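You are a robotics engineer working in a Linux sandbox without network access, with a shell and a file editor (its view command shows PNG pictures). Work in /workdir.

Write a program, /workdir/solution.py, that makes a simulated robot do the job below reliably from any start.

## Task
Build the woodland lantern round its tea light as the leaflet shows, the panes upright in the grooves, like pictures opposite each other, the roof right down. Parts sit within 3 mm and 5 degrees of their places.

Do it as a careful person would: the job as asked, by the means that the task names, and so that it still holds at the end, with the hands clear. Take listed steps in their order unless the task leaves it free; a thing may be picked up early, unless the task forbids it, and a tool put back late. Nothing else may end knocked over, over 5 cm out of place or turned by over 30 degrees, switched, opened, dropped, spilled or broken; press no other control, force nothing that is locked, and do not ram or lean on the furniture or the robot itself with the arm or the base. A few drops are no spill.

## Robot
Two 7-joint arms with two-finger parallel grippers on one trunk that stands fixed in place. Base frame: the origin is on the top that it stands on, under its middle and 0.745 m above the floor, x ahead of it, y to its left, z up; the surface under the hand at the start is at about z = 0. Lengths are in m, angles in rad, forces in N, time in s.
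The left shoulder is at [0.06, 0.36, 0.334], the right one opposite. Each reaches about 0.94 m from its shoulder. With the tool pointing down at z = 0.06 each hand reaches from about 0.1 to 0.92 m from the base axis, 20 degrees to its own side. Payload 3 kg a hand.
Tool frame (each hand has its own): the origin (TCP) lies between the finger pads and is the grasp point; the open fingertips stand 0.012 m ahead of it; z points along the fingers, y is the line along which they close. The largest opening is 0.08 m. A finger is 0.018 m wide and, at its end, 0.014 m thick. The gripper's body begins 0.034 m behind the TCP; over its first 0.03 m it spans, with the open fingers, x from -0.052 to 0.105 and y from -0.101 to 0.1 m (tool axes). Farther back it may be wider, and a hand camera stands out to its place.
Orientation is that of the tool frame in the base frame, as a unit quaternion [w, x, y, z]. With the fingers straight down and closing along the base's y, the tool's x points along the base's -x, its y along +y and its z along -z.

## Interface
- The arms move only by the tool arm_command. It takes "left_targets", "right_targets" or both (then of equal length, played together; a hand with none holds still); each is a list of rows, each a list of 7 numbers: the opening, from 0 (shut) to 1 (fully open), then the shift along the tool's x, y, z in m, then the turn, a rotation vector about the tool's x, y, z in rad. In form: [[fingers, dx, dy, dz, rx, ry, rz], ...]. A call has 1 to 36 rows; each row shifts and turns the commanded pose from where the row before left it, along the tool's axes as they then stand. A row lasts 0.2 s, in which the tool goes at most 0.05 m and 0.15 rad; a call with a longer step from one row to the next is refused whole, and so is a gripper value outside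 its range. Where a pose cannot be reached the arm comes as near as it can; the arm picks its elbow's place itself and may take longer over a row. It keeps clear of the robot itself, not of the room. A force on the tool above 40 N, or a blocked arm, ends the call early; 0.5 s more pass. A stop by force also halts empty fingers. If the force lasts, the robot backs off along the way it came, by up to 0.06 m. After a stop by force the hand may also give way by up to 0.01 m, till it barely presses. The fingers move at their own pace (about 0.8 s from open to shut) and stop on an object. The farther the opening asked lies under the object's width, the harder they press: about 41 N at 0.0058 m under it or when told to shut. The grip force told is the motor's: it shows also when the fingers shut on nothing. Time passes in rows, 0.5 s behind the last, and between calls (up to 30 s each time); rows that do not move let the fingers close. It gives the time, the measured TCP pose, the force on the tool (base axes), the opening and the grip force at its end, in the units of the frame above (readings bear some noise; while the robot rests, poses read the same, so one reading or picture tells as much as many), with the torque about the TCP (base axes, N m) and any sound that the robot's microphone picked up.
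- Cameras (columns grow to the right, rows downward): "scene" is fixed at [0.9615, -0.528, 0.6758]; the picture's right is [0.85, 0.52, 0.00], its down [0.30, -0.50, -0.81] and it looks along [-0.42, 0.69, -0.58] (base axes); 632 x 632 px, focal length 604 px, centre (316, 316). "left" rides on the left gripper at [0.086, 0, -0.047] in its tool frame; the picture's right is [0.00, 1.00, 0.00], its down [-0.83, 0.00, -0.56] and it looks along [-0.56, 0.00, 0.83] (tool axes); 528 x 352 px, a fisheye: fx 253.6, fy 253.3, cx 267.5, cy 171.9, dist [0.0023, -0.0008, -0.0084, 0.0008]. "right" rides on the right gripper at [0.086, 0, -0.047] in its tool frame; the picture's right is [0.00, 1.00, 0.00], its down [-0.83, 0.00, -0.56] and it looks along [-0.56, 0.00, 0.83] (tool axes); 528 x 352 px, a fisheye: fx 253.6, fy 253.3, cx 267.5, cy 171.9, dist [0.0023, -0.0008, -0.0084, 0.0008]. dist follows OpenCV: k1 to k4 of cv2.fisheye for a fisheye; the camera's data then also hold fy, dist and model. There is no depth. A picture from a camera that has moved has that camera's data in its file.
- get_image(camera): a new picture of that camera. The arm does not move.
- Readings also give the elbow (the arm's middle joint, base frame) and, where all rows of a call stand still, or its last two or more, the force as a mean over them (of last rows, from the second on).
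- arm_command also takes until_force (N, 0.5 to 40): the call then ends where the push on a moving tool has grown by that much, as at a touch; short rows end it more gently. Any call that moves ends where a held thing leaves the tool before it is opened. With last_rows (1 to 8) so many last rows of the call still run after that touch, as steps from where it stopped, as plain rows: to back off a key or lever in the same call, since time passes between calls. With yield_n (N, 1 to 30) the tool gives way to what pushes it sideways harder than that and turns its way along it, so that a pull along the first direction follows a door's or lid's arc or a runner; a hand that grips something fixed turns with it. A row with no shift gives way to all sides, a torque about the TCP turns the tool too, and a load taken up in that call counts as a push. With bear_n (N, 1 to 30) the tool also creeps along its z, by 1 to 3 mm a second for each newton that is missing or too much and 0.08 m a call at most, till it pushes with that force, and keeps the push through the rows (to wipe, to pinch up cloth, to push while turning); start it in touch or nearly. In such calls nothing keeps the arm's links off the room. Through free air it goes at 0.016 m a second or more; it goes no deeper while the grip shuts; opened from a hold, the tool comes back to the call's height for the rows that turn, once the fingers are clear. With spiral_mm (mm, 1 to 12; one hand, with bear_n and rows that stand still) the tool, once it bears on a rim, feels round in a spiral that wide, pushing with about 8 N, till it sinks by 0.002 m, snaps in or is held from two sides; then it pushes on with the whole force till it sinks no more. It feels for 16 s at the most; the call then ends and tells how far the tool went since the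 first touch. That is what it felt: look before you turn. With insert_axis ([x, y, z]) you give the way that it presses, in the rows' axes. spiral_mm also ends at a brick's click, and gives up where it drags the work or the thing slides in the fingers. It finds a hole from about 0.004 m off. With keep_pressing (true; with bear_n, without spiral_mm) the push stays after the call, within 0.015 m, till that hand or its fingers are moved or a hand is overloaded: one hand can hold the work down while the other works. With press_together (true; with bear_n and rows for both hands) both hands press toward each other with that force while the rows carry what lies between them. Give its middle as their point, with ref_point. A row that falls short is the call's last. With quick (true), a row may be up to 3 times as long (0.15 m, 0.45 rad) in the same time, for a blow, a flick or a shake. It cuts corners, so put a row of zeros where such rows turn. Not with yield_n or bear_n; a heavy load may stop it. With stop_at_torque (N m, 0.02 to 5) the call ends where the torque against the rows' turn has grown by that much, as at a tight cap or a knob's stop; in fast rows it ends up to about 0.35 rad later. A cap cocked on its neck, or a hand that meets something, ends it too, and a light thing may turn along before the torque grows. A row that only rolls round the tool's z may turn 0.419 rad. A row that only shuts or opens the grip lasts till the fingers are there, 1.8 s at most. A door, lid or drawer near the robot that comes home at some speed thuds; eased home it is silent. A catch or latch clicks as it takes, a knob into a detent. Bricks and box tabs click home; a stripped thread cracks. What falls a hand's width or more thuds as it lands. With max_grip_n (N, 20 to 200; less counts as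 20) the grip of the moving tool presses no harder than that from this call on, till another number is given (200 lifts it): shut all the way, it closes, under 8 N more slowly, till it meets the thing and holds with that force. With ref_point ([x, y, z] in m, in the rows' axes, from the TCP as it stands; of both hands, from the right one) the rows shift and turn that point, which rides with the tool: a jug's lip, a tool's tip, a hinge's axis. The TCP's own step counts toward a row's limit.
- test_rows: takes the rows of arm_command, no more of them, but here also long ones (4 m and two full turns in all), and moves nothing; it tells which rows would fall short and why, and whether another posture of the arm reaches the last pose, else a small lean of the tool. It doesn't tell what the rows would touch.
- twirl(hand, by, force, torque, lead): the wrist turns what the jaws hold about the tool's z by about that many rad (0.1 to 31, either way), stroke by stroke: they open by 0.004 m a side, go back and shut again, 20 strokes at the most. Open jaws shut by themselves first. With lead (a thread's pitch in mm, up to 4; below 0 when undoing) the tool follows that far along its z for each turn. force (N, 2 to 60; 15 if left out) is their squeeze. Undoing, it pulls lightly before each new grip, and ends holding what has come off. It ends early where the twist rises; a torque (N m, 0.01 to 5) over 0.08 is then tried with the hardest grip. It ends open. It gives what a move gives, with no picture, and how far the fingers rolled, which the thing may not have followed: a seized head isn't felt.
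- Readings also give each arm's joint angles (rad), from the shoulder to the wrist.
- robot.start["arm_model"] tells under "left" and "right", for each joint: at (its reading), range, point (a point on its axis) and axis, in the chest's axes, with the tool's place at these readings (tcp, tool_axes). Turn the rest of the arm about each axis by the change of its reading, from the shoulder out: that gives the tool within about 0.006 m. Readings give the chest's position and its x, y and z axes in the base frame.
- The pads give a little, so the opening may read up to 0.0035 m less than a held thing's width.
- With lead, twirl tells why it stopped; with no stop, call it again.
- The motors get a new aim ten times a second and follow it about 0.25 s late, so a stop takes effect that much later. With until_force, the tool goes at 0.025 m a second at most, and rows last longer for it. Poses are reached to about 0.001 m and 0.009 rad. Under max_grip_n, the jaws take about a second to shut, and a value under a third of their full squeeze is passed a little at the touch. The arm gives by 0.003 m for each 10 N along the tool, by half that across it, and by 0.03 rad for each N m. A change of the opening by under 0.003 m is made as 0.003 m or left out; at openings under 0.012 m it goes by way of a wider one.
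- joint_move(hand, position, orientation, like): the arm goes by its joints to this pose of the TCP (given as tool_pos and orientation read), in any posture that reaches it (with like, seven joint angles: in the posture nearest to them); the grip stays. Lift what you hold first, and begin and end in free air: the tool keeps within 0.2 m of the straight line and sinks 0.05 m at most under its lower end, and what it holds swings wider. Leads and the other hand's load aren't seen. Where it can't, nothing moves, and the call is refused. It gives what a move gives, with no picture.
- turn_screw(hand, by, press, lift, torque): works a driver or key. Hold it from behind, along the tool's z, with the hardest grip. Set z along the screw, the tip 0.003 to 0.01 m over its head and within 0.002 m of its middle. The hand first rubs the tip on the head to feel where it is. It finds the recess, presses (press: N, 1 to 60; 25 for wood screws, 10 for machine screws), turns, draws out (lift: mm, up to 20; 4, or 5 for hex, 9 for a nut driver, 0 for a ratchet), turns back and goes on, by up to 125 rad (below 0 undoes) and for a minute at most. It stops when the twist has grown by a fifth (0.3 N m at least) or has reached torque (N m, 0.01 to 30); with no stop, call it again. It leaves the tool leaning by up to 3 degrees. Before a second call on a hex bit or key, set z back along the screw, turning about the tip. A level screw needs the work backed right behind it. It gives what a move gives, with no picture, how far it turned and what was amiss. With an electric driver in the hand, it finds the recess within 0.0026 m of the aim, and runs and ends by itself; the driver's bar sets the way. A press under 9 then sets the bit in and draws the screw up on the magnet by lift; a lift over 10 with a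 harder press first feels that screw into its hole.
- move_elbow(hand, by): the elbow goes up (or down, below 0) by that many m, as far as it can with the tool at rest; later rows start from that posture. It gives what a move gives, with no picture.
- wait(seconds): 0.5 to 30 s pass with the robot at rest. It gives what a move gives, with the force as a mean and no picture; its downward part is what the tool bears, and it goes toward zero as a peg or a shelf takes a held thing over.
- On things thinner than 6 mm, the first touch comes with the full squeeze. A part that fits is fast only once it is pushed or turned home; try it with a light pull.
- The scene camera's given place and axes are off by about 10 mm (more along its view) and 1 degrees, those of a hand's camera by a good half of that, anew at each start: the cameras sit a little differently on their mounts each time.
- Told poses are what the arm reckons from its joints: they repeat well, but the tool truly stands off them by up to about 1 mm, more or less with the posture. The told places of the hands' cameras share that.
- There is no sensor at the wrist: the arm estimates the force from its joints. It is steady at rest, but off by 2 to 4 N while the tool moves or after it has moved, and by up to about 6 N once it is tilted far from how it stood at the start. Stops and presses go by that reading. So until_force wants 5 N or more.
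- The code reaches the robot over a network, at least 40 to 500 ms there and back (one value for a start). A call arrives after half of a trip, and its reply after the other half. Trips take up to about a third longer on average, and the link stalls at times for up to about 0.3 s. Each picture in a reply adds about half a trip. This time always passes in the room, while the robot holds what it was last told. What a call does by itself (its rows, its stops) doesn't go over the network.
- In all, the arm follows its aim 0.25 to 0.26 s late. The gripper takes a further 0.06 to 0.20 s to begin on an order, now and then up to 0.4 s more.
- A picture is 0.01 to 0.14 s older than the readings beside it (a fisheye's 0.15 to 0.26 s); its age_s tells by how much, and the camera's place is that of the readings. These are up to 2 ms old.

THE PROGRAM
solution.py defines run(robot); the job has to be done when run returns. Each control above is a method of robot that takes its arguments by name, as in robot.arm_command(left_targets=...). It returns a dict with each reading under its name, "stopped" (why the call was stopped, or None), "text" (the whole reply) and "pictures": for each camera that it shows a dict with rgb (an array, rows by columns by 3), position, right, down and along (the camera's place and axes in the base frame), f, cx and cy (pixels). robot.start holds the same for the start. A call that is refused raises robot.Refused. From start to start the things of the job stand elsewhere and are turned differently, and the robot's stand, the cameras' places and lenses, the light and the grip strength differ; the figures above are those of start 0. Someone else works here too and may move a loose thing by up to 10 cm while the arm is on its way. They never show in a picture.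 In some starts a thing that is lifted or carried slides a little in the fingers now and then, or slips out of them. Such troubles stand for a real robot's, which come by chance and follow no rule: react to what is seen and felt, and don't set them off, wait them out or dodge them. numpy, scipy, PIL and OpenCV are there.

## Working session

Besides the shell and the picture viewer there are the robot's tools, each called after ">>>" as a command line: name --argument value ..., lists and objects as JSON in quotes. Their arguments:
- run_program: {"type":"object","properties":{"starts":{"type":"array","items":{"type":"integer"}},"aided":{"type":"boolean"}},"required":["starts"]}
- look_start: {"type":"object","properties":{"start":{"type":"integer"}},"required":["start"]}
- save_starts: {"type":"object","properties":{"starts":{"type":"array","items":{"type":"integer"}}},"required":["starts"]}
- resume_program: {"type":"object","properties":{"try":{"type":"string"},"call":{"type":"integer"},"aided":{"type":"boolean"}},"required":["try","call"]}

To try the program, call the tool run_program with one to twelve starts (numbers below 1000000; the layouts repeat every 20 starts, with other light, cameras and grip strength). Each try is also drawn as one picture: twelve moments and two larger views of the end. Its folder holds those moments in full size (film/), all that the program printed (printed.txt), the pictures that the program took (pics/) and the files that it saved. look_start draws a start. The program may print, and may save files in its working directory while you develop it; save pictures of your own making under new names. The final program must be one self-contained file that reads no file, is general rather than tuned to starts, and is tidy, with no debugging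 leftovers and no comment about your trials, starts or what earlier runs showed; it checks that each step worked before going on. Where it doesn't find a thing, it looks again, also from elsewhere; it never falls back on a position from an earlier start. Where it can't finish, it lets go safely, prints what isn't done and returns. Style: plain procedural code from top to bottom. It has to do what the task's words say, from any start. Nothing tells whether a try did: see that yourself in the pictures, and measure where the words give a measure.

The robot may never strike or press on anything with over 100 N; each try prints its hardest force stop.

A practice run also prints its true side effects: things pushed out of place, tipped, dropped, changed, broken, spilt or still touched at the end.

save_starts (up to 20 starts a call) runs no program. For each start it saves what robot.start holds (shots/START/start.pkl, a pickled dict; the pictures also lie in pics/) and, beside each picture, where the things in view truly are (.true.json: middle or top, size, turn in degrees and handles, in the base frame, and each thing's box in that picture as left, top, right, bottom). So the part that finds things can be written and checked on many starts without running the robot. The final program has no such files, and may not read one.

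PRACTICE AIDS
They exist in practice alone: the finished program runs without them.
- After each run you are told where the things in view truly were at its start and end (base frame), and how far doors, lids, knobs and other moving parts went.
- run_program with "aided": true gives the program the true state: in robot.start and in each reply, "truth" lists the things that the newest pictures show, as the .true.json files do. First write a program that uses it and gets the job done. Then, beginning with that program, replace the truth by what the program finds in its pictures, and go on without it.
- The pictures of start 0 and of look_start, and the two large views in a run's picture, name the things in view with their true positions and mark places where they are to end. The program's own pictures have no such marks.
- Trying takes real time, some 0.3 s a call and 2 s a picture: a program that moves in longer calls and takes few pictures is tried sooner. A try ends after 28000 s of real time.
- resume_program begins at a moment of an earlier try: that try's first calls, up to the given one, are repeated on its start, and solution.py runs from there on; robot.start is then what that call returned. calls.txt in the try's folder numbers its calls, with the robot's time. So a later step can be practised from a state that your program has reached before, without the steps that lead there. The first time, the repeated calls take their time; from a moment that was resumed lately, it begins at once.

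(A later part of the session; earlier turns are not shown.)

```bash
cd /workdir && ls dev runs && wc -l dev/*.py && cat dev/p1.py
```

```text
dev:
base.py
core.py
dv.py
ev.py
m0.pkl
mk.sh
mont.py
ov.py
p1.py
p2.py
show.py
t1.py
t2.py
t3.py
t4.py
tail.py
vis0.py
z.py

runs:
002_start1
003_start0
004_start0
005_start0
006_start0
007_start1
007_start2
007_start3
007_start4
007_start5
007_start6
007_start7
007_start8
008_start0
009_start10
009_start13
009_start17
009_start18
009_start3
009_start6
010_start6
011_start6
   52 dev/base.py
  825 dev/core.py
   39 dev/dv.py
    9 dev/ev.py
   14 dev/mont.py
   13 dev/ov.py
  388 dev/p1.py
  437 dev/p2.py
   10 dev/show.py
   21 dev/t1.py
   21 dev/t2.py
   26 dev/t3.py
   25 dev/t4.py
   28 dev/tail.py
  104 dev/vis0.py
   24 dev/z.py
 2036 total
"""Builds the woodland lantern: tea light, four posts, four panes, roof.

Every part has a small solid model.  Its edges are fitted to the pictures of the
hand cameras, which are first calibrated on the lantern's foot.  One hand sets a
part in while the other hand watches from the side.

Poses are 4 x 4 matrices in the base frame.  A part's origin is the middle of
its underside, with z up; a pane's x runs along its width.
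"""
from types import SimpleNamespace as Record

import cv2
import numpy as np
from numpy.linalg import inv, norm
from scipy.spatial import ConvexHull
from scipy.spatial.transform import Rotation

BOARD = 0.009           # height of the kit board
QUARTER = np.pi / 2
LIGHT, BROWN, TAN, RED, GREEN, WHITE, YELLOW = range(7)


# ---------------------------------------------------------------- poses

def shift(x=0.0, y=0.0, z=0.0):
    T = np.eye(4)
    T[:3, 3] = x, y, z
    return T


def turn(x=0.0, y=0.0, z=0.0):
    T = np.eye(4)
    T[:3, :3] = Rotation.from_rotvec([x, y, z]).as_matrix()
    return T


def step(six):
    return shift(*six[:3]) @ turn(*six[3:])


def offset(A, B):
    """The shift and rotation vector that lead from pose A to pose B, in A's axes."""
    D = inv(A) @ B
    return np.r_[D[:3, 3], Rotation.from_matrix(D[:3, :3]).as_rotvec()]


def apply(T, points):
    return np.asarray(points) @ T[:3, :3].T + T[:3, 3]


def unit(v):
    return v / (norm(v, axis=-1, keepdims=True) + 1e-12)


def heading(T):
    return np.arctan2(T[1, 0], T[0, 0])


def spread(x, y, z, about_x, about_y, about_z):
    """Six spreads given in mm and mrad."""
    return np.array([x, y, z, about_x, about_y, about_z]) / 1000


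def world(frame):
    """A frame's pose T is told in the frame that it is on, if any."""
    return frame.T if frame.on is None else world(frame.on) @ frame.T


SIDES = [turn(z=k * QUARTER) for k in range(4)]
MOUNT = shift(0.086, 0, -0.047) @ turn(-0.467, -0.467, 1.520)    # a hand camera in its tool frame, as designed
ARM_SPREAD = spread(0.6, 0.6, 0.6, 2, 2, 2)                      # how far a tool stands off its told pose


# ---------------------------------------------------------------- models of the parts

def rings(levels, sides=4):
    """Corners of an upright solid, from its half width at several heights."""
    angles = (np.arange(sides) + 0.5) * 2 * np.pi / sides
    wide = 1 / np.cos(np.pi / sides)
    return [(r * wide * np.cos(a), r * wide * np.sin(a), z) for r, z in levels for a in angles]


def box(xs, ys, zs):
    return [(x, y, z) for x in xs for y in ys for z in zs]


def planes(corners):
    return np.unique(ConvexHull(corners).equations.round(7), axis=0)


def outline(corners, colour):
    """Edges of a convex solid: each shows where its first face is seen and its second is not."""
    corners = np.array(corners)
    hull = ConvexHull(corners)
    edges = []
    for face, triangle, neighbours in zip(hull.equations, hull.simplices, hull.neighbors):
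        for k, other in enumerate(hull.equations[neighbours]):
            a, b = corners[np.delete(triangle, k)]
            if np.cross(face[:3], other[:3]) @ (b - a) < 0:
                a, b = b, a
            if face[:3] @ other[:3] < 0.9999 and norm(b - a) > 0.0025:
                edges.append((a, b, face, other, colour))
    return edges


def marks(line, normal, colour, places=(np.eye(4),)):
    """Edges along a line on a face, with the colour on its left."""
    edges = []
    for T in places:
        points, n = apply(T, line), T[:3, :3] @ normal
        edges += [(a, b, np.r_[n, -n @ a], np.zeros(4), colour) for a, b in zip(points, points[1:])]
    return edges


def shape(solids, edges, spacing, core, yaws):
    """A model: convex solids, samples on its edges, a few points in its main colour, and turns to search."""
    samples = []
    for a, b, front, back, colour in edges:
        count = max(1, round(norm(b - a) / spacing))
        samples += [(a + (b - a) * (k + 0.5) / count, unit(b - a), front, back, colour) for k in range(count)]
    order = np.argsort(np.arange(len(samples)) * 0.618034 % 1)
    points, tangents, front, back, colours = (np.array(column)[order] for column in zip(*samples))
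    corners = np.concatenate(solids)
    return Record(solids=[planes(s) for s in solids], corners=corners, middle=(0, 0, corners[:, 2].max() / 2),
                  points=points, tangents=tangents, front=front, back=back, colours=colours, core=core, yaws=yaws,
                  spacing=spacing)


def foot_shape():
    block = rings([(0.058, 0), (0.058, 0.0185), (0.0565, 0.020)])
    socket = rings([(0.0086, 0.0195)])[::-1]
    sockets = marks(socket + socket[:1], (0, 0, 1), LIGHT, [T @ shift(0.04, 0.04) for T in SIDES])
    return shape([block], outline(block, BROWN) + sockets, 0.004,
                 (BROWN, rings([(0.028, 0.02)], 8)), np.arange(18) * QUARTER / 18)


def tea_light_shape():
    body = rings([(0.017, 0), (0.0185, 0.002), (0.0185, 0.019)], 24)
    flame = rings([(0.002, 0.019), (0.0043, 0.025), (0.0005, 0.037)], 6)
    rim = rings([(0.018, 0.019)], 24)
    edges = marks(rim + rim[:1], (0, 0, 1), WHITE) + outline(flame, YELLOW)
    return shape([body, flame], edges, 0.003, (WHITE, rings([(0.012, 0.019)], 8)), [0])


def post_shape():
    bar = rings([(0.008, 0), (0.008, 0.0975), (0.0075, 0.1)])
    grooves = (marks([(0.008, 0.0018, 0.097), (0.008, 0.0018, 0)], (1, 0, 0), LIGHT, SIDES)
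               + marks([(0.008, -0.0018, 0), (0.008, -0.0018, 0.097)], (1, 0, 0), LIGHT, SIDES))
    notch = [(0.0075, -0.0027, 0.1), (0.0037, -0.0027, 0.1), (0.0037, 0.0027, 0.1), (0.0075, 0.0027, 0.1)]
    edges = outline(bar, TAN) + grooves + marks(notch, (0, 0, 1), LIGHT, SIDES)
    return shape([bar], edges, 0.003,
                 (TAN, box((-0.005, 0.005), (-0.005, 0.005), (0.05, 0.085))), np.arange(6) * QUARTER / 6)


def pane_shape(colour):
    plate = box((-0.036, 0.036), (-0.0015, 0.0015), (0.002, 0.082)) + box((-0.0347, 0.0347), (-0.0015, 0.0015), (0,))
    return shape([plate], outline(plate, colour), 0.003,
                 (colour, [(0, 0, 0.080), (0, 0, 0.076)]), np.arange(36) * np.pi / 36)


def roof_shape():
    cap = rings([(0.058, 0), (0.058, 0.012), (0.008, 0.036)])
    knob = rings([(0.009, 0.042), (0.0105, 0.044), (0.0105, 0.052), (0.009, 0.054)], 12)
    return shape([cap, knob], outline(cap, BROWN) + outline(knob, LIGHT), 0.004,
                 (BROWN, rings([(0.04, 0.02)], 8)), np.arange(18) * QUARTER / 18)


SHAPES = {"foot": foot_shape(), "tea light": tea_light_shape(), "post": post_shape(),
          "fir pane": pane_shape(GREEN), "toadstool pane": pane_shape(RED), "roof": roof_shape()}


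def gripper_solids(opening):
    """The hand's body and fingers in the tool frame, for what they hide."""
    solids = [box((-0.032, 0.032), (-0.101, 0.101), (-0.1, -0.034))]
    for side in (-1, 1):
        inner = side * opening / 2
        solids.append(box((-0.009, 0.009), (inner, inner + side * 0.014), (-0.008, 0.012)))
        solids.append(box((-0.011, 0.011), (inner + side * 0.004, inner + side * 0.028), (-0.034, -0.008)))
    return [planes(s) for s in solids]


# ---------------------------------------------------------------- pictures

def ramp(value, low, high):
    return np.clip((value - low) / (high - low), 0, 1)


def colour_maps(image):
    """How much each pixel looks like each colour of the kit."""
    r, g, b = np.log(image + 8).transpose(2, 0, 1)
    warm, sunny = r - g, g - b
    wood = ramp(warm, 0.0, 0.15) * ramp(warm, 0.95, 0.7)
    return np.array([ramp(r, 3.2, 5.6) * 2,
                     wood * ramp(warm - 0.7 * sunny, 0.04, 0.16),
                     wood * ramp(sunny - 0.5 * warm, 0.0, 0.1) * ramp(g, 5.3, 5.05),
                     ramp(warm, 0.55, 1.0),
                     ramp(warm, -0.2, -0.5) * ramp(sunny, 0.05, 0.3),
                     ramp(np.minimum(r, b), 5.2, 5.4),
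                     ramp(sunny - warm, 0.12, 0.35) * ramp(warm, -0.05, 0.1)], np.float32)


def make_view(picture, tool, mount, gain, hands):
    image = cv2.GaussianBlur(picture["rgb"].astype(np.float32) * np.float32(gain), (0, 0), 0.6)
    maps = colour_maps(image)
    rows, columns = image.shape[:2]
    return Record(T=tool, told=tool, on=None, mount=mount, image=image, maps=maps, hands=hands,
                  focal=np.array([picture["f"], picture["fy"]]), dist=picture["dist"],
                  centre=np.array([picture["cx"], picture["cy"]]), size=np.array([columns, rows]))


def camera(view):
    return view.T @ view.mount.T


def pixels(view, points):
    """Where points given in the camera's frame show in its fisheye picture."""
    radius = np.hypot(points[..., 0], points[..., 1]) + 1e-12
    angle = np.arctan2(radius, points[..., 2])
    bent = angle * np.polyval([*view.dist[::-1], 1], np.minimum(angle, 1.3) ** 2)
    return points[..., :2] * (bent / radius)[..., None] * view.focal + view.centre


def in_picture(view, uv):
    return ((uv > 3) & (uv < view.size - 4)).all(axis=-1) & (norm(uv - view.centre, axis=-1) < 260)


def map_values(view, colours, uv):
    u, v = np.moveaxis(np.clip(np.rint(uv), 0, view.size - 1).astype(int), -1, 0)
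    return view.maps[colours, v, u]


def showing(model, eyes, count=None):
    """Which edge samples are on the outline or on a face well seen, from eyes in the model's frame."""
    front, back = model.front[:count], model.back[:count]
    least = np.outer(norm(eyes - model.middle, axis=1), np.where(back.any(axis=1), 0, 0.25))
    eyes = np.c_[eyes, np.ones(len(eyes))]
    return (eyes @ front.T > least) & (eyes @ back.T <= 0)


def hidden(points, eye, solid, margin):
    """Which points lie in or behind a convex solid, grown by margin."""
    start = solid[:, :3] @ eye + solid[:, 3] - margin
    slope = (points - eye) @ solid[:, :3].T
    slope[slope == 0] = 1e-12
    crossing = -start / slope
    enter = np.where(slope < 0, crossing, 0).max(axis=1)
    leave = np.where(slope > 0, crossing, 1).min(axis=1)
    return np.maximum(enter, 0) < np.minimum(leave, 1)


def visible_edges(view, part, parts):
    """The part's edge samples that the view should show: points, tangents and colours."""
    model, T, lens = SHAPES[part.name], world(part), camera(view)
    keep = showing(model, apply(inv(T), [lens[:3, 3]]))[0]
    points, tangents = apply(T, model.points), model.tangents @ T[:3, :3].T
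    uv, next_uv = (pixels(view, apply(inv(lens), p)) for p in (points, points + tangents * model.spacing))
    keep &= in_picture(view, uv) & (norm(next_uv - uv, axis=1) > np.linspace(0.3, 3, len(uv)))
    blockers = [(world(other), SHAPES[other.name].solids, 0.0015) for other in parts if other is not part]
    for place, solids, margin in blockers + [(T, model.solids, -0.0008)] + view.hands:
        back = inv(place)
        for solid in solids:
            keep[keep] = ~hidden(apply(back, points[keep]), apply(back, lens[:3, 3]), solid, margin)
    return points[keep], tangents[keep], model.colours[keep]


def nearest_edges(view, uv, normals, colours, reach):
    """Along each normal, how far off the best edge of that colour lies, and how clear it is."""
    steps = np.arange(-reach - 2, reach + 2.1, 0.5)
    line = uv[:, None] + normals[:, None] * steps[:, None]
    across = normals[:, None, ::-1] * (-1, 1)
    profile = sum(cv2.remap(view.image, np.float32(line + k * across), None, cv2.INTER_CUBIC,
                            borderMode=cv2.BORDER_REPLICATE) for k in (-1, 0, 1)) / 3
    likeness = colour_maps(np.maximum(profile, 0))[colours, np.arange(len(uv))]
    contrast = np.clip(likeness[:, :-8] - likeness[:, 8:], 0, 1)
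    slope = norm(profile[:, 2:] - profile[:, :-2], axis=2)
    before, here, after = slope[:, 2:-4], slope[:, 3:-3], slope[:, 4:-2]
    clear = np.where((here >= before) & (here > after), contrast * here / (here + 10), 0)
    best = np.arange(len(uv)), (clear * np.exp(-0.5 * (steps[4:-4] / reach) ** 2)).argmax(axis=1)
    bend = np.minimum(before - 2 * here + after, -1e-6)[best]
    return steps[4:-4][best[1]] + 0.25 * np.clip((before - after)[best] / bend, -1, 1), clear[best]


def edge_misses(view, part, parts, reach):
    """For the part's visible edge samples: place, miss in pixels, its gradient, and clearness."""
    points, tangents, colours = visible_edges(view, part, parts)
    if not len(points):
        return points, np.zeros(0), points, np.zeros(0)
    back = inv(camera(view))
    uv = pixels(view, apply(back, points))
    motion = np.stack([pixels(view, apply(back, points + d)) - uv for d in np.eye(3) * 1e-6], axis=2) / 1e-6
    normals = unit(np.einsum("nij,nj->ni", motion, tangents))[:, ::-1] * (-1, 1)
    misses, clear = nearest_edges(view, uv, normals, colours, reach)
    return points, misses, np.einsum("ni,nij->nj", normals, motion), clear


def support(views, part, parts):
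    """The share of the part's edges that show where they are expected."""
    _, misses, _, clear = map(np.concatenate, zip(*[edge_misses(v, part, parts, 2) for v in views]))
    return ((abs(misses) < 1.2) & (clear > 0.1)).sum() / max(len(misses), 15)


def fit(views, targets, parts, free, reaches=(4, 3, 2, 1.5)):
    """Moves frames till the targets' edges lie on those in the pictures.

    free lists (frame, expected pose, six spreads about it); parts may hide the targets.
    """
    stiffness = np.concatenate([1 / np.maximum(spread, 1e-6) ** 2 for _, _, spread in free])
    for reach in reaches:
        rows = []
        for view in views:
            for part in targets:
                points, misses, gradient, clear = edge_misses(view, part, parts, reach)
                slopes = np.zeros((len(points), len(free), 6))
                for k, (frame, _, _) in enumerate(free):
                    sign = (frame is part or frame is part.on) - (frame is view or frame is view.mount)
                    if sign:
                        T = camera(view) if frame is view.mount else world(frame)
                        lever = np.cross(points - T[:3, 3], gradient)
                        slopes[:, k] = sign * np.c_[gradient @ T[:3, :3], lever @ T[:3, :3]]
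                rows.append((slopes.reshape(-1, stiffness.size), misses, ramp(clear, 0.05, 0.4)))
        slopes, misses, trust = map(np.concatenate, zip(*rows))
        astray = np.concatenate([offset(expected, frame.T) for frame, expected, _ in free])
        change = np.zeros(stiffness.size)
        for scale in np.geomspace(reach, max(0.5, reach / 5), 6):
            weighted = slopes.T * trust / (1 + ((misses - slopes @ change) / scale) ** 2) ** 2
            change = np.linalg.solve(weighted @ slopes + np.diag(stiffness), weighted @ misses - stiffness * astray)
        for (frame, _, _), six in zip(free, change.reshape(-1, 6)):
            frame.T = frame.T @ step(six)


def scores(views, model, poses, samples):
    """For many poses at once, the mean contrast in the part's colours across its edges."""
    total, count = np.zeros(len(poses)), np.zeros(len(poses))
    for view in views:
        for first in range(0, len(poses), 3000):
            local = inv(camera(view)) @ poses[first:first + 3000]
            R, p = local[:, :3, :3], local[:, :3, 3]
            m, n = np.nonzero(showing(model, -np.einsum("mji,mj->mi", R, p), samples))
            points = np.einsum("kij,kj->ki", R[m], model.points[n]) + p[m]
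            out = np.cross(unit(points), np.einsum("kij,kj->ki", R[m], model.tangents[n]))
            inner, outer = (pixels(view, points + unit(out) * gap) for gap in (-0.002, 0.002))
            weight = in_picture(view, inner) * norm(out, axis=1) / norm(points, axis=1)
            contrast = map_values(view, model.colours[n], inner) - map_values(view, model.colours[n], outer)
            total += np.bincount(first + m, np.clip(contrast, -0.3, 0.7) * weight, len(poses))
            count += np.bincount(first + m, weight, len(poses))
    return total / np.maximum(count, 0.4 * count.max() + 1)


def best_poses(views, model, poses):
    """The likeliest of many poses, best first: quick ratings thin them out for a full one."""
    for keep, share in ((5000, 0.1), (1000, 0.3), (1000, 1)):
        if len(poses) > keep or share == 1:
            poses = poses[np.argsort(-scores(views, model, poses, int(share * len(model.points))))[:keep]]
    return poses


def search(views, name, parts, count=1, near=None):
    """Looks over the table, or near a point, for parts of this name other than the known parts."""
    model = SHAPES[name]
    colour, core = model.core
    places = np.mgrid[0.28:0.82:0.003, -0.56:0.6:0.003, BOARD:1].reshape(3, -1).T
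    if near is not None:
        places = places[norm(places[:, :2] - near[:2], axis=1) < 0.045]
    for other in parts:
        inside = apply(inv(world(other)), places)[:, :2]
        room = SHAPES[other.name].corners[:, :2].max(axis=0) + model.corners[:, 1].max() * 0.8
        places = places[(abs(inside) > room).any(axis=1)]
    total, seen = np.zeros(len(places)), np.zeros(len(places))
    for view in views:
        uv = pixels(view, apply(inv(camera(view)), places[:, None] + core))
        total += (map_values(view, colour, uv) * in_picture(view, uv)).sum(axis=1)
        seen += in_picture(view, uv).sum(axis=1)
    places = places[total > 0.35 * np.maximum(seen, len(core) * len(views) / 2)]
    poses = np.tile([turn(z=yaw) for yaw in model.yaws], (len(places), 1, 1))
    poses[:, :3, 3] = np.repeat(places, len(model.yaws), axis=0)
    poses = best_poses(views, model, poses) if len(poses) else poses
    found = []
    for _ in range(2 * count + 2):
        if not len(poses):
            break
        part = Record(name=name, T=poses[0], on=None, seat=None)
        poses = poses[norm(poses[:, :3, 3] - part.T[:3, 3], axis=1) > 0.012]
        close = sorted(views, key=lambda view: norm(camera(view)[:3, 3] - part.T[:3, 3]))[:4]
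        fit(close, [part], parts + found, [(part, part.T, spread(4, 4, 1, 5, 5, 100))])
        part.share = support(close, part, parts + found)
        if part.share > 0.35 and all(norm(part.T[:3, 3] - other.T[:3, 3]) > 0.015 for other in found):
            found.append(part)
    return sorted(found, key=lambda part: -part.share)[:count]
```

```bash
cd /workdir && cat dev/p2.py
```

```text
# ---------------------------------------------------------------- hands

class Trouble(Exception):
    """A step did not work out."""


def tool_pose(position, yaw=0.0, pitch=0.0):
    """Fingers down, the camera looking along yaw; a pitch below 0 raises its look."""
    return shift(*position) @ turn(z=yaw) @ turn(y=np.pi + pitch)


def read(cell, reply):
    for hand in (cell.left, cell.right):
        w, x, y, z = reply[hand.name + "_orientation"]
        hand.T = shift(*reply[hand.name + "_tool_pos"]) @ turn(*Rotation.from_quat([x, y, z, w]).as_rotvec())
        hand.width = reply[hand.name + "_opening"]
        hand.force = np.array(reply[hand.name + "_ft_force"])


def between(A, B, share):
    T = A @ turn(*offset(A, B)[3:] * share)
    T[:3, 3] += (B[:3, 3] - A[:3, 3]) * share
    return T


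def move(cell, hand, goals, opening=None, pace=0.04, **options):
    """Takes the tool through the goals in straight lines; tells why it stopped early, if it did.

    Rows build on the commanded pose, so hand.aim keeps track of that.
    """
    if opening is not None:
        hand.opening = opening
    path = [hand.aim]
    for goal in goals:
        start, way = path[-1], offset(path[-1], goal)
        count = int(max(1, np.ceil(norm(way[:3]) / pace), np.ceil(norm(way[3:]) / 0.12)))
        path += [between(start, goal, (k + 1) / count) for k in range(count)]
    for first in range(0, len(path) - 1, 36):
        legs = list(zip(path[first:first + 36], path[first + 1:]))
        rows = [[hand.opening / 0.08, *offset(A, B).tolist()] for A, B in legs]
        reply = cell.robot.arm_command(**{hand.name + "_targets": rows}, **options)
        read(cell, reply)
        hand.aim = legs[-1][1]
        if reply["stopped"]:
            passed = [between(A, B, share) for A, B in legs for share in np.linspace(0, 1, 41)]
            hand.aim = min(passed, key=lambda T: norm(offset(T, hand.T) * (1, 1, 1, 0.1, 0.1, 0.1)))
            return reply["stopped"]
    return None


def look(cell, hand):
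    picture = cell.robot.get_image(camera=hand.name)["pictures"][hand.name]
    hand.gain = white_balance(picture["rgb"], hand.gain)
    grippers = [(h.T, gripper_solids(h.width), 0.002) for h in (cell.left, cell.right)]
    return make_view(picture, hand.T, hand.mount, hand.gain, grippers)


def white_balance(rgb, otherwise):
    """Gains that give the blue-grey kit board its usual colour."""
    r, g, b = cv2.blur(rgb[:220], (5, 5)).astype(float).transpose(2, 0, 1)
    board = (b > 1.03 * r) & (g > r) & (g > 70)
    if board.sum() < 8000:
        return otherwise
    return np.array([135, 149, 158]) / np.median(rgb[:220][board], axis=0)


def partner(cell, hand):
    return cell.right if hand is cell.left else cell.left


def raised(T, height):
    return shift(z=height) @ T


def obstacles(cell, apart_from):
    """Points on all that stands on the table: the known parts and the leaflet."""
    return np.concatenate([cell.leaflet] + [apply(world(part), SHAPES[part.name].points)
                                            for part in cell.parts if part is not apart_from])


def clearance(points, tool, opening):
    """The least distance of the gripper, with its camera, from the points."""
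    local = apply(inv(tool), points)
    solids = gripper_solids(opening) + [planes(box((-0.052, 0.105), (-0.04, 0.04), (-0.1, -0.034)))]
    return min((local @ solid[:, :3].T + solid[:, 3]).max(axis=1).min() for solid in solids)


def travel(cell, hand, goal, part=None, opening=None):
    """Goes to the goal over whatever stands in the way, with room for a carried part to slide."""
    points = obstacles(cell, part)[len(cell.leaflet):]
    way = goal[:2, 3] - hand.aim[:2, 3]
    flat = points[:, :2] - hand.aim[:2, 3]
    apart = norm(flat - np.outer(np.clip(flat @ way / (way @ way + 1e-9), 0, 1), way), axis=1)
    margins = [(0.16, -0.015), (0.07, 0.03)]
    if part is not None:
        corners = apply(goal @ part.T, SHAPES[part.name].corners) - goal[:3, 3]
        margins.append((norm(corners[:, :2], axis=1).max() + 0.015, 0.028 - corners[:, 2].min()))
    height = max(points[apart < radius, 2].max(initial=BOARD) + above for radius, above in margins)
    over = [raised(T, max(0, height - T[2, 3])) for T in (hand.aim, goal)]
    stopped = move(cell, hand, over + [goal], opening)
    correct_aim(hand, stopped)
    return stopped


def correct_aim(hand, stopped):
    """In free air the tool stands where it is commanded, so a clear difference is an error in hand.aim."""
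    error = hand.T[:3, 3] - hand.aim[:3, 3]
    if not stopped and 0.0012 < norm(error) < 0.02:
        hand.aim = shift(*error) @ hand.aim


# ---------------------------------------------------------------- looking round

def resting_pose(cell, hand):
    return tool_pose((0.48, cell.middle[1] + hand.side * 0.28, 0.31), 0, 0.2)


def watching_pose(cell, hand):
    return tool_pose(cell.foot.T[:3, 3] + (0.13, hand.side * 0.17, 0.17), -hand.side * 2.22, -0.55)


def survey_poses(cell, hand):
    """Where a hand sees its half of the board from: aslant, from above and from behind."""
    return [watching_pose(cell, hand),
            tool_pose(cell.middle + (0, hand.side * 0.2, 0.2), -hand.side * QUARTER, 0.5),
            tool_pose(cell.middle + (-0.03, hand.side * 0.2, 0.22), 0, 0.2)]


def tour(cell, hand, goals):
    views = []
    for goal in goals:
        travel(cell, hand, goal)
        views.append(look(cell, hand))
    return views


def find_foot(cell):
    """Finds the foot roughly, with cameras that are not yet calibrated."""
    for nudge in ((0, 0, 0), (-0.05, 0, 0.04), (0.08, 0, 0)):
        for hand in (cell.left, cell.right):
            move(cell, hand, [shift(*nudge) @ resting_pose(cell, hand)])
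        views = [look(cell, hand) for hand in (cell.left, cell.right)]
        feet = [foot for view in views for foot in search([view], "foot", []) if foot.share > 0.72]
        if feet:
            return max(feet, key=lambda foot: foot.share)
    raise Trouble("the foot was not found")


def level(T):
    return shift(*T[:2, 3], BOARD) @ turn(z=heading(T))


def calibrate(cell, hand):
    """Finds where the camera really sits on the hand, from views of the foot all round."""
    foot = cell.foot
    centre = foot.T[:3, 3]
    around = [tool_pose(centre + (0, 0, 0.16), hand.side * 0.7), tool_pose(centre + (0.02, 0, 0.15)),
              tool_pose(centre + (0, 0, 0.16), -hand.side * QUARTER)]
    views = tour(cell, hand, around + survey_poses(cell, hand) + [resting_pose(cell, hand)])
    good = []
    for view in views:
        for seen in search([view], "foot", [], near=centre):
            seen.T = min((seen.T @ T for T in SIDES), key=lambda T: norm(offset(T, foot.T)))
            view.T = foot.T @ inv(seen.T) @ view.T
            fit([view], [foot], [], [(view, view.T, spread(15, 15, 15, 15, 15, 15))])
            good.append(view)
    if len(good) < 5:
        raise Trouble("the foot was not seen well enough to calibrate the cameras")
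    free = [(foot, level(foot.T), spread(20, 20, 0.4, 1, 1, 50)), (hand.mount, MOUNT, spread(8, 8, 8, 10, 10, 10))]
    fit(good, [foot], [], free + [(view, view.told, ARM_SPREAD) for view in good], (3, 3, 2, 1.5))
    note("cal", hand.name, len(good), offset(MOUNT, hand.mount.T) * 1e3, foot.T[:3, 3] * 1e3)
    return views[3:]


def take_stock(cell, views):
    """Looks for all parts that are not built in yet."""
    cell.parts = [part for part in cell.parts if part is cell.foot or part.on is cell.foot]
    for name, count in KIT.items():
        count -= sum(part.name == name for part in cell.parts)
        if count:
            cell.parts += search(views, name, cell.parts, count)
    note("stock", *[f"{p.name[:4]} {p.share:.2f} {(world(p)[:2, 3] * 1e3).round()}" for p in cell.parts if p.on is None])


def survey(cell):
    views = []
    for hand in (cell.left, cell.right):
        travel(cell, hand, resting_pose(cell, hand), opening=0.08)
    for hand in (cell.left, cell.right):
        views += tour(cell, hand, survey_poses(cell, hand) + [resting_pose(cell, hand)])
    take_stock(cell, views)


# ---------------------------------------------------------------- building

KIT = {"roof": 1, "tea light": 1, "fir pane": 2, "toadstool pane": 2, "post": 4}

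# grasp: height of the grip on the part; width: what the jaws then read; opening: jaws on the way in and out;
# turns: how many ways round it looks the same; lead: how far above its seat it meets the lantern;
# slack: how near its line it has to be there
PANE = Record(grasp=0.066, width=0.003, opening=0.022, turns=2, lead=0.086, slack=0.0005, squeeze=200)
HANDLING = {"tea light": Record(grasp=0.021, width=0.0365, opening=0.058, turns=24, lead=0.007, slack=0.0009, squeeze=20),
            "post": Record(grasp=0.084, width=0.016, opening=0.028, turns=4, lead=0.014, slack=0.0006, squeeze=200),
            "fir pane": PANE, "toadstool pane": PANE,
            "roof": Record(grasp=0.047, width=0.021, opening=0.044, turns=4, lead=0.007, slack=0.001, squeeze=200)}

# the leaflet's steps, with each part's seat in the foot's frame
STEPS = ([("tea light", shift(z=0.013))]
         + [("post", shift(x, y, 0.006)) for y in (0.04, -0.04) for x in (0.04, -0.04)]
         + [("fir pane", shift(x, 0, 0.02) @ turn(z=QUARTER)) for x in (-0.04, 0.04)]
         + [("toadstool pane", shift(0, y, 0.02)) for y in (-0.04, 0.04)]
         + [("roof", shift(z=0.099))])


def ways_round(part, T):
    count = HANDLING[part.name].turns
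    return [T @ turn(z=2 * np.pi * k / count) for k in range(count)]


def awkwardness(hand, yaw):
    """How far a heading of the hand is from its most comfortable one."""
    return abs((yaw + hand.side * 0.6 + np.pi) % (2 * np.pi) - np.pi)


def grasp_pose(part, T):
    return T @ shift(z=HANDLING[part.name].grasp) @ turn(y=np.pi)


def still_there(cell, hand, part):
    """Takes a close look at a standing part and brings its pose up to date."""
    view = look(cell, hand)
    fit([view], [part], cell.parts, [(part, part.T, spread(2, 2, 0.3, 5, 5, 40))], (6, 4, 3, 2, 1.5))
    share = support([view], part, cell.parts)
    note("  look", round(share, 2), part.T[:3, 3] * 1e3, draw=([view], [part], cell.parts))
    return share > 0.45


def pick(cell, hand, part):
    how = HANDLING[part.name]
    others = obstacles(cell, part)
    part.T = max((T for T in ways_round(part, level(part.T)) if awkwardness(hand, heading(T)) < 1.7),
                 key=lambda T: min(clearance(others, grasp_pose(part, T), how.opening), 0.008)
                 - 0.002 * awkwardness(hand, heading(T)))
    travel(cell, hand, raised(grasp_pose(part, part.T), 0.05), opening=how.opening)
    if not still_there(cell, hand, part):
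        raise Trouble("it is not where it was seen")
    grasp = grasp_pose(part, level(part.T))
    move(cell, hand, [raised(grasp, 0.035)])
    if move(cell, hand, [grasp], until_force=10):
        raise Trouble("the fingers met something on the way down")
    move(cell, hand, [hand.aim], 0, max_grip_n=how.squeeze)
    note("  grip", hand.width, offset(grasp, hand.T) * 1e3)
    if abs(hand.width - how.width) > 0.002:
        raise Trouble("the grip missed it")
    part.T = inv(hand.T) @ part.T
    part.T = shift(part.T[0, 3], 0, part.T[2, 3]) @ turn(y=np.pi)
    part.on = hand
    if move(cell, hand, [raised(hand.aim, 0.02)], pace=0.01) or hand.width < how.width - 0.002:
        raise Trouble("it slipped from the fingers")


def gauge(cell, hand, part):
    """Measures the foot, its posts and the part with both cameras, in the working arm's reckoning."""
    foot, watcher = cell.foot, partner(cell, hand)
    own, side = views = [look(cell, hand), look(cell, watcher)]
    posts = [post for post in cell.parts if post.name == "post" and post.on is foot and post is not part]
    free = [(foot, level(foot.T), spread(3, 3, 0.7, 2, 2, 20)), (side, side.told, spread(1.5, 1.5, 1.5, 3, 3, 3))]
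    free += [(post, post.seat, spread(0.4, 0.4, 0.2, 15, 15, 20)) for post in posts]
    fit(views, [foot] + posts, cell.parts, free, (5, 4, 3))
    if support(views, foot, cell.parts) < 0.5:
        raise Trouble("the foot is not where it was")
    loose = spread(2, 0.7, 3, 6, 40, 6) if part.on is hand else spread(2, 2, 3, 30, 30, 30)
    fit(views, [part], cell.parts, [(part, part.T, loose)], (5, 4, 3, 2))
    if part.on is hand:
        follow_slide(cell, views, part, loose)
    fit(views, [foot, part] + posts, cell.parts, free + [(part, part.T, loose)], (2, 1.5, 1.5))
    shares = [support([view], p, cell.parts) for p in (foot, part) for view in views]
    note("  gauge", np.round(shares, 2), "seat", offset(foot.T @ part.seat, world(part)) * 1e3,
         *(["hand", offset(inv(grasp_pose(part, np.eye(4))), part.T) * 1e3] if part.on is hand else []),
         draw=(views, [foot, part] + posts, cell.parts))
    return support(views, part, cell.parts)


def follow_slide(cell, views, part, loose):
    """Tries whether the pictures fit better if the part has slid or swivelled between the fingers."""
    upright = inv(grasp_pose(part, np.eye(4)))
    swivels = [turn(y=angle) @ upright for angle in np.arange(-0.6, 0.61, 0.025)]
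    slides = [shift(x, 0, z) for x in np.arange(-0.008, 0.009, 0.002) for z in np.arange(-0.012, 0.034, 0.002)]
    poses = (np.array(slides)[:, None] @ np.array(swivels)).reshape(-1, 4, 4)
    tracked, share = part.T, support(views, part, cell.parts)
    part.T = inv(part.on.T) @ best_poses(views, SHAPES[part.name], part.on.T @ poses)[0]
    fit(views, [part], cell.parts, [(part, part.T, loose)], (4, 3, 2))
    if support(views, part, cell.parts) < share + 0.05:
        part.T = tracked


def mouth(cell, part):
    """Where the part has to be when it meets the lantern; panes and roof go by the posts' tops."""
    T = raised(level(cell.foot.T) @ part.seat, HANDLING[part.name].lead + cell.foot.T[2, 3] - BOARD)
    tops = [apply(inv(T) @ world(post), (0, 0, 0.1)) for post in cell.parts
            if post.name == "post" and post.on is cell.foot and part.seat[2, 3] > 0.015]
    tops = np.array([top[:2] for top in tops if norm(top[:2]) < 0.07])
    if len(tops):
        square = np.round(tops / 0.04) * 0.04
        twist = (square[:, 0] * tops[:, 1] - square[:, 1] * tops[:, 0]).sum() / (square ** 2).sum()
        T = T @ shift(*tops.mean(axis=0)) @ turn(z=twist)
    return T


def misalignment(cell, part):
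    """How far the part's lower corners are, sideways, from where they have to enter."""
    corners = SHAPES[part.name].corners
    corners = corners[corners[:, 2] == 0]
    errors = (apply(inv(mouth(cell, part)) @ world(part), corners) - corners)[:, :2]
    return abs(errors.mean(axis=0)).max() if part.name == "tea light" else abs(errors).max()


def hold_on(cell, hand, part, stopped=None):
    if hand.width < HANDLING[part.name].width - 0.0025:
        raise Trouble("it slipped from the fingers")


def line_up(cell, hand, part):
    """Brings the part just over its mouth, looking and correcting till it is on its line."""
    how = HANDLING[part.name]
    for attempt in range(6):
        goal = raised(mouth(cell, part), 0.004) @ inv(part.T)
        if attempt:
            goal = goal @ inv(hand.T) @ hand.aim
        stopped = move(cell, hand, [goal], until_force=8)
        hold_on(cell, hand, part)
        if gauge(cell, hand, part) < 0.4:
            raise Trouble("it is not seen in the hand")
        note("  line", stopped, round(misalignment(cell, part) * 1e3, 2))
        if misalignment(cell, part) < how.slack:
            return


def height_over_seat(cell, part):
    return offset(cell.foot.T @ part.seat, world(part))[2]


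def seated(cell, part):
    error = offset(cell.foot.T @ part.seat, world(part))
    return norm(error[:2]) < 0.003 and error[2] < 0.0015 and norm(error[3:5]) < 0.07


def lower(cell, hand, part, depth, force):
    """Lowers the part by depth at most, ending at a touch."""
    stopped = move(cell, hand, [raised(hand.aim, -depth)], pace=0.004, until_force=force)
    note("  lower", round(depth * 1e3, 1), stopped and stopped[:60], hand.force, hand.T[:3, 3] * 1e3)
    hold_on(cell, hand, part)
    return stopped


def enter(cell, hand, part):
    """Tries the first few millimetres, and tells whether the part really went in."""
    how = HANDLING[part.name]
    depth = min(how.lead + 0.002, 0.007) if part.name != "post" else how.lead + 0.002
    lower(cell, hand, part, height_over_seat(cell, part) - how.lead + depth, 8)
    gauge(cell, hand, part)
    corners = SHAPES[part.name].corners
    inside = apply(inv(mouth(cell, part)) @ world(part), corners[corners[:, 2] == 0])
    note("  enter", inside[:, 2].max() * 1e3, round(misalignment(cell, part) * 1e3, 2))
    return inside[:, 2].max() < -0.003 and misalignment(cell, part) < 0.003


def set_in(cell, hand, part, seat):
    how = HANDLING[part.name]
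    part.seat = min(ways_round(part, seat), key=lambda T: awkwardness(hand, heading(cell.foot.T @ T)))
    travel(cell, hand, raised(mouth(cell, part), 0.028) @ inv(part.T), part)
    hold_on(cell, hand, part)
    gauge(cell, hand, part)
    for _ in range(5):
        line_up(cell, hand, part)
        if enter(cell, hand, part):
            break
        move(cell, hand, [raised(hand.aim, 0.012)], pace=0.01)
        gauge(cell, hand, part)
    else:
        raise Trouble("it does not go in")
    for force in (8, 12, 16, 20):
        if height_over_seat(cell, part) < 0.0015:
            break
        lower(cell, hand, part, height_over_seat(cell, part) + 0.002, force)
        if height_over_seat(cell, part) < 0.0015:
            gauge(cell, hand, part)
    part.T, part.on = inv(cell.foot.T) @ world(part), cell.foot
    move(cell, hand, [hand.aim], min(how.opening, how.width + 0.014))
    correct_aim(hand, move(cell, hand, [raised(hand.aim, 0.05)], pace=0.02))
    if gauge(cell, hand, part) < 0.4 or not seated(cell, part):
        note("NOT SEATED")


def build_in(cell, name, seat):
    for attempt in range(3):
        spare = [part for part in cell.parts if part.name == name and part.on is None]
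        if not spare:
            survey(cell)
            continue
        part = min(spare, key=lambda part: norm(part.T[:2, 3] - cell.foot.T[:2, 3]))
        hand = cell.left if part.T[1, 3] > cell.foot.T[1, 3] else cell.right
        note(name, hand.name)
        watcher = partner(cell, hand)
        if norm(offset(watcher.aim, watching_pose(cell, watcher))) > 0.02:
            travel(cell, watcher, watching_pose(cell, watcher), opening=0.08)
        try:
            pick(cell, hand, part)
        except Trouble as trouble:
            note("TROUBLE", trouble)
            move(cell, hand, [hand.aim], HANDLING[name].opening)
            survey(cell)
            continue
        set_in(cell, hand, part, seat)
        return
    raise Trouble(f"the {name} could not be picked up")


def run(robot):
    left, right = (Record(name=name, side=side, on=None, opening=0.08, gain=np.ones(3), mount=Record(T=MOUNT, on=None))
                   for name, side in (("left", 1), ("right", -1)))
    cell = Record(robot=robot, left=left, right=right, middle=np.array([0.5, 0, BOARD]))
    read(cell, robot.start)
    left.aim, right.aim = left.T, right.T
    cell.foot = find_foot(cell)
    cell.foot.T = level(min((cell.foot.T @ T for T in SIDES), key=lambda T: abs(heading(T))))
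    cell.parts, cell.middle = [cell.foot], cell.foot.T[:3, 3]
    cell.leaflet = cell.middle + [(-0.13 - 0.5 * z, y, z) for y in np.arange(-0.35, 0.3, 0.02) for z in np.arange(0, 0.27, 0.02)]
    travel(cell, right, resting_pose(cell, right))
    take_stock(cell, calibrate(cell, left) + calibrate(cell, right))
    for name, seat in STEPS:
        build_in(cell, name, seat)
    for hand in (left, right):
        travel(cell, hand, resting_pose(cell, hand))
    note("done")
```

```bash
cd /workdir && cat dev/tail.py dev/dv.py dev/ov.py dev/mk.sh
```

```text
# ---- development wrapper
import pickle as _pickle, sys as _sys, traceback as _tb, time as _time
_run = run
DRAWN = {}
def note(*a, draw=None):
    print('%3d' % len(_REC.log), *[np.array2string(x, precision=2 if abs(x).max() <= 1 else 1, suppress_small=True, max_line_width=200).replace('  ', ' ').replace('  ', ' ').replace('[ ', '[') if isinstance(x, np.ndarray) else x for x in a], flush=True)
    if draw:
        views, targets, parts = draw
        idx = {id(p): i for i, p in enumerate(parts)}
        DRAWN[len(_REC.log)] = ([(v.index, v.T, v.mount.T) for v in views], [(t.name, world(t)) for t in targets], [(p.name, world(p)) for p in parts if not any(p is t for t in targets)])
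_look = look
def look(cell, hand):
    v = _look(cell, hand); v.index = len(_REC.log) - 1; return v
class _Rec:
    def __init__(s, r): s.r = r; s.log = [('start', {}, r.start)]; s.start = r.start; s.Refused = r.Refused
    def __getattr__(s, k):
        def f(**kw):
            out = getattr(s.r, k)(**kw); s.log.append((k, kw, out)); return out
        return f
def run(robot):
    rec = _Rec(robot); old = _sys.stdout; _sys.stdout = open('log.txt', 'w'); globals()['_REC'] = rec; t = _time.process_time()
    try: _run(rec)
    except Exception: _tb.print_exc(file=_sys.stdout)
    finally:
        _pickle.dump(DRAWN, open('drawn.pkl', 'wb')); _pickle.dump(rec.log, open('log.pkl', 'wb')); _sys.stdout.close(); _sys.stdout = old
        print(''.join(open('log.txt').readlines()[-2:])[-300:], 'calls', len(rec.log), 'cpu', round(_time.process_time() - t))
import sys,pickle,cv2,numpy as np,time,glob
np.set_printoptions(precision=3,suppress=True,linewidth=200)
exec(open('/workdir/dev/p1.py').read()+open('/workdir/dev/p2.py').read())
class Replay:
    class Refused(Exception): pass
    def __init__(s,run): s.log=pickle.load(open(f'/workdir/runs/{run}/log.pkl','rb')); s.start=s.log[0][2]; s.i=0
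    def __getattr__(s,k):
        def f(**kw):
            s.i+=1
            if s.i>=len(s.log) or s.log[s.i][0]!=k: raise EOFError(f'diverged at {s.i}')
            return s.log[s.i][2]
        return f
def newcell(robot):
    left, right = (Record(name=name, side=side, on=None, opening=0.08, gain=np.ones(3), mount=Record(T=MOUNT, on=None)) for name, side in (("left", 1), ("right", -1)))
    cell = Record(robot=robot, left=left, right=right, foot=None, parts=[]); read(cell,robot.start); return cell
def allviews(run):
    R=Replay(run); cell=newcell(R); out=[]
    for i,(k,kw,r) in enumerate(R.log[1:],1):
        if k=='get_image' and kw['camera']!='scene':
            R.i=i-1; v=look(cell,getattr(cell,kw['camera'])); v.h=kw['camera']; v.i=i; v.truth=r.get('truth'); out.append(v)
        elif 'clock' in r: read(cell,r)
    return cell,out
def overlay(v,targets,parts,Z=3,reach=2,pad=12,size=None):
    im=cv2.resize(np.clip(v.image,0,255).astype(np.uint8),None,fx=Z,fy=Z,interpolation=cv2.INTER_CUBIC); U=[]
    for t in targets:
        P,m,g,c=edge_misses(v,t,parts,reach)
        if not len(P): continue
        uv=pixels(v,apply(inv(camera(v)),P)); U.append(uv)
        for a,mm,cc in zip(uv,m,c):
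            cv2.circle(im,tuple(np.round((a+.5)*Z-.5).astype(int)),max(1,Z//3),(0,0,255) if cc<.1 else (0,255,0) if abs(mm)<.6 else (255,255,0) if abs(mm)<1.2 else (255,0,255),-1)
    if size:
        U=np.concatenate(U) if U else np.array([[0,0],[528,352]]); lo,hi=U.min(0)-pad,U.max(0)+pad; c=(lo+hi)/2; s=min(size[0]/(hi-lo)[0],size[1]/(hi-lo)[1])/Z
        M=np.array([[s,0,size[0]/2-s*Z*c[0]],[0,s,size[1]/2-s*Z*c[1]]]); im=cv2.warpAffine(im,M,size,flags=cv2.INTER_AREA if s<1 else cv2.INTER_LINEAR)
    return im
def sheet(ims,cols=3,out='/workdir/pics/a.png'):
    ims=[np.clip(i,0,255).astype(np.uint8) for i in ims]
    while len(ims)%cols: ims.append(ims[0]*0)
    cv2.imwrite(out,np.vstack([np.hstack(ims[k:k+cols]) for k in range(0,len(ims),cols)])[...,::-1])
def mkpart(name,x,y,z=BOARD,yaw=0): return Record(name=name,T=shift(x,y,z)@turn(z=yaw),on=None)
exec(open('/workdir/dev/dv.py').read())
run=sys.argv[1]; D=pickle.load(open(f'/workdir/runs/{run}/drawn.pkl','rb')); R=Replay(run); ims=[]
def viewat(i):
    cell=newcell(R)
    read(cell,[r for k,kw,r in R.log[:i] if 'clock' in r][-1]); R.i=i-1
    return look(cell,getattr(cell,R.log[i][1]['camera']))
for a in sys.argv[3:]:
    views,targets,others=D[int(a)]
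    T=[Record(name=n,T=t,on=None) for n,t in targets]; O=[Record(name=n,T=t,on=None) for n,t in others]
    for i,t,m in views:
        v=viewat(i); v.T=t; v.mount=Record(T=m,on=None); W=1800//int(sys.argv[2])
        im=overlay(v,T,T+O,Z=4,size=(W,W)); cv2.putText(im,a,(3,18),0,.7,(255,255,0),2); ims.append(im)
sheet(ims,int(sys.argv[2]))
cd /workdir; cat dev/p1.py dev/p2.py > dev/core.py; cat dev/core.py dev/tail.py > solution.py; python3 -c "exec(open('solution.py').read())"
```

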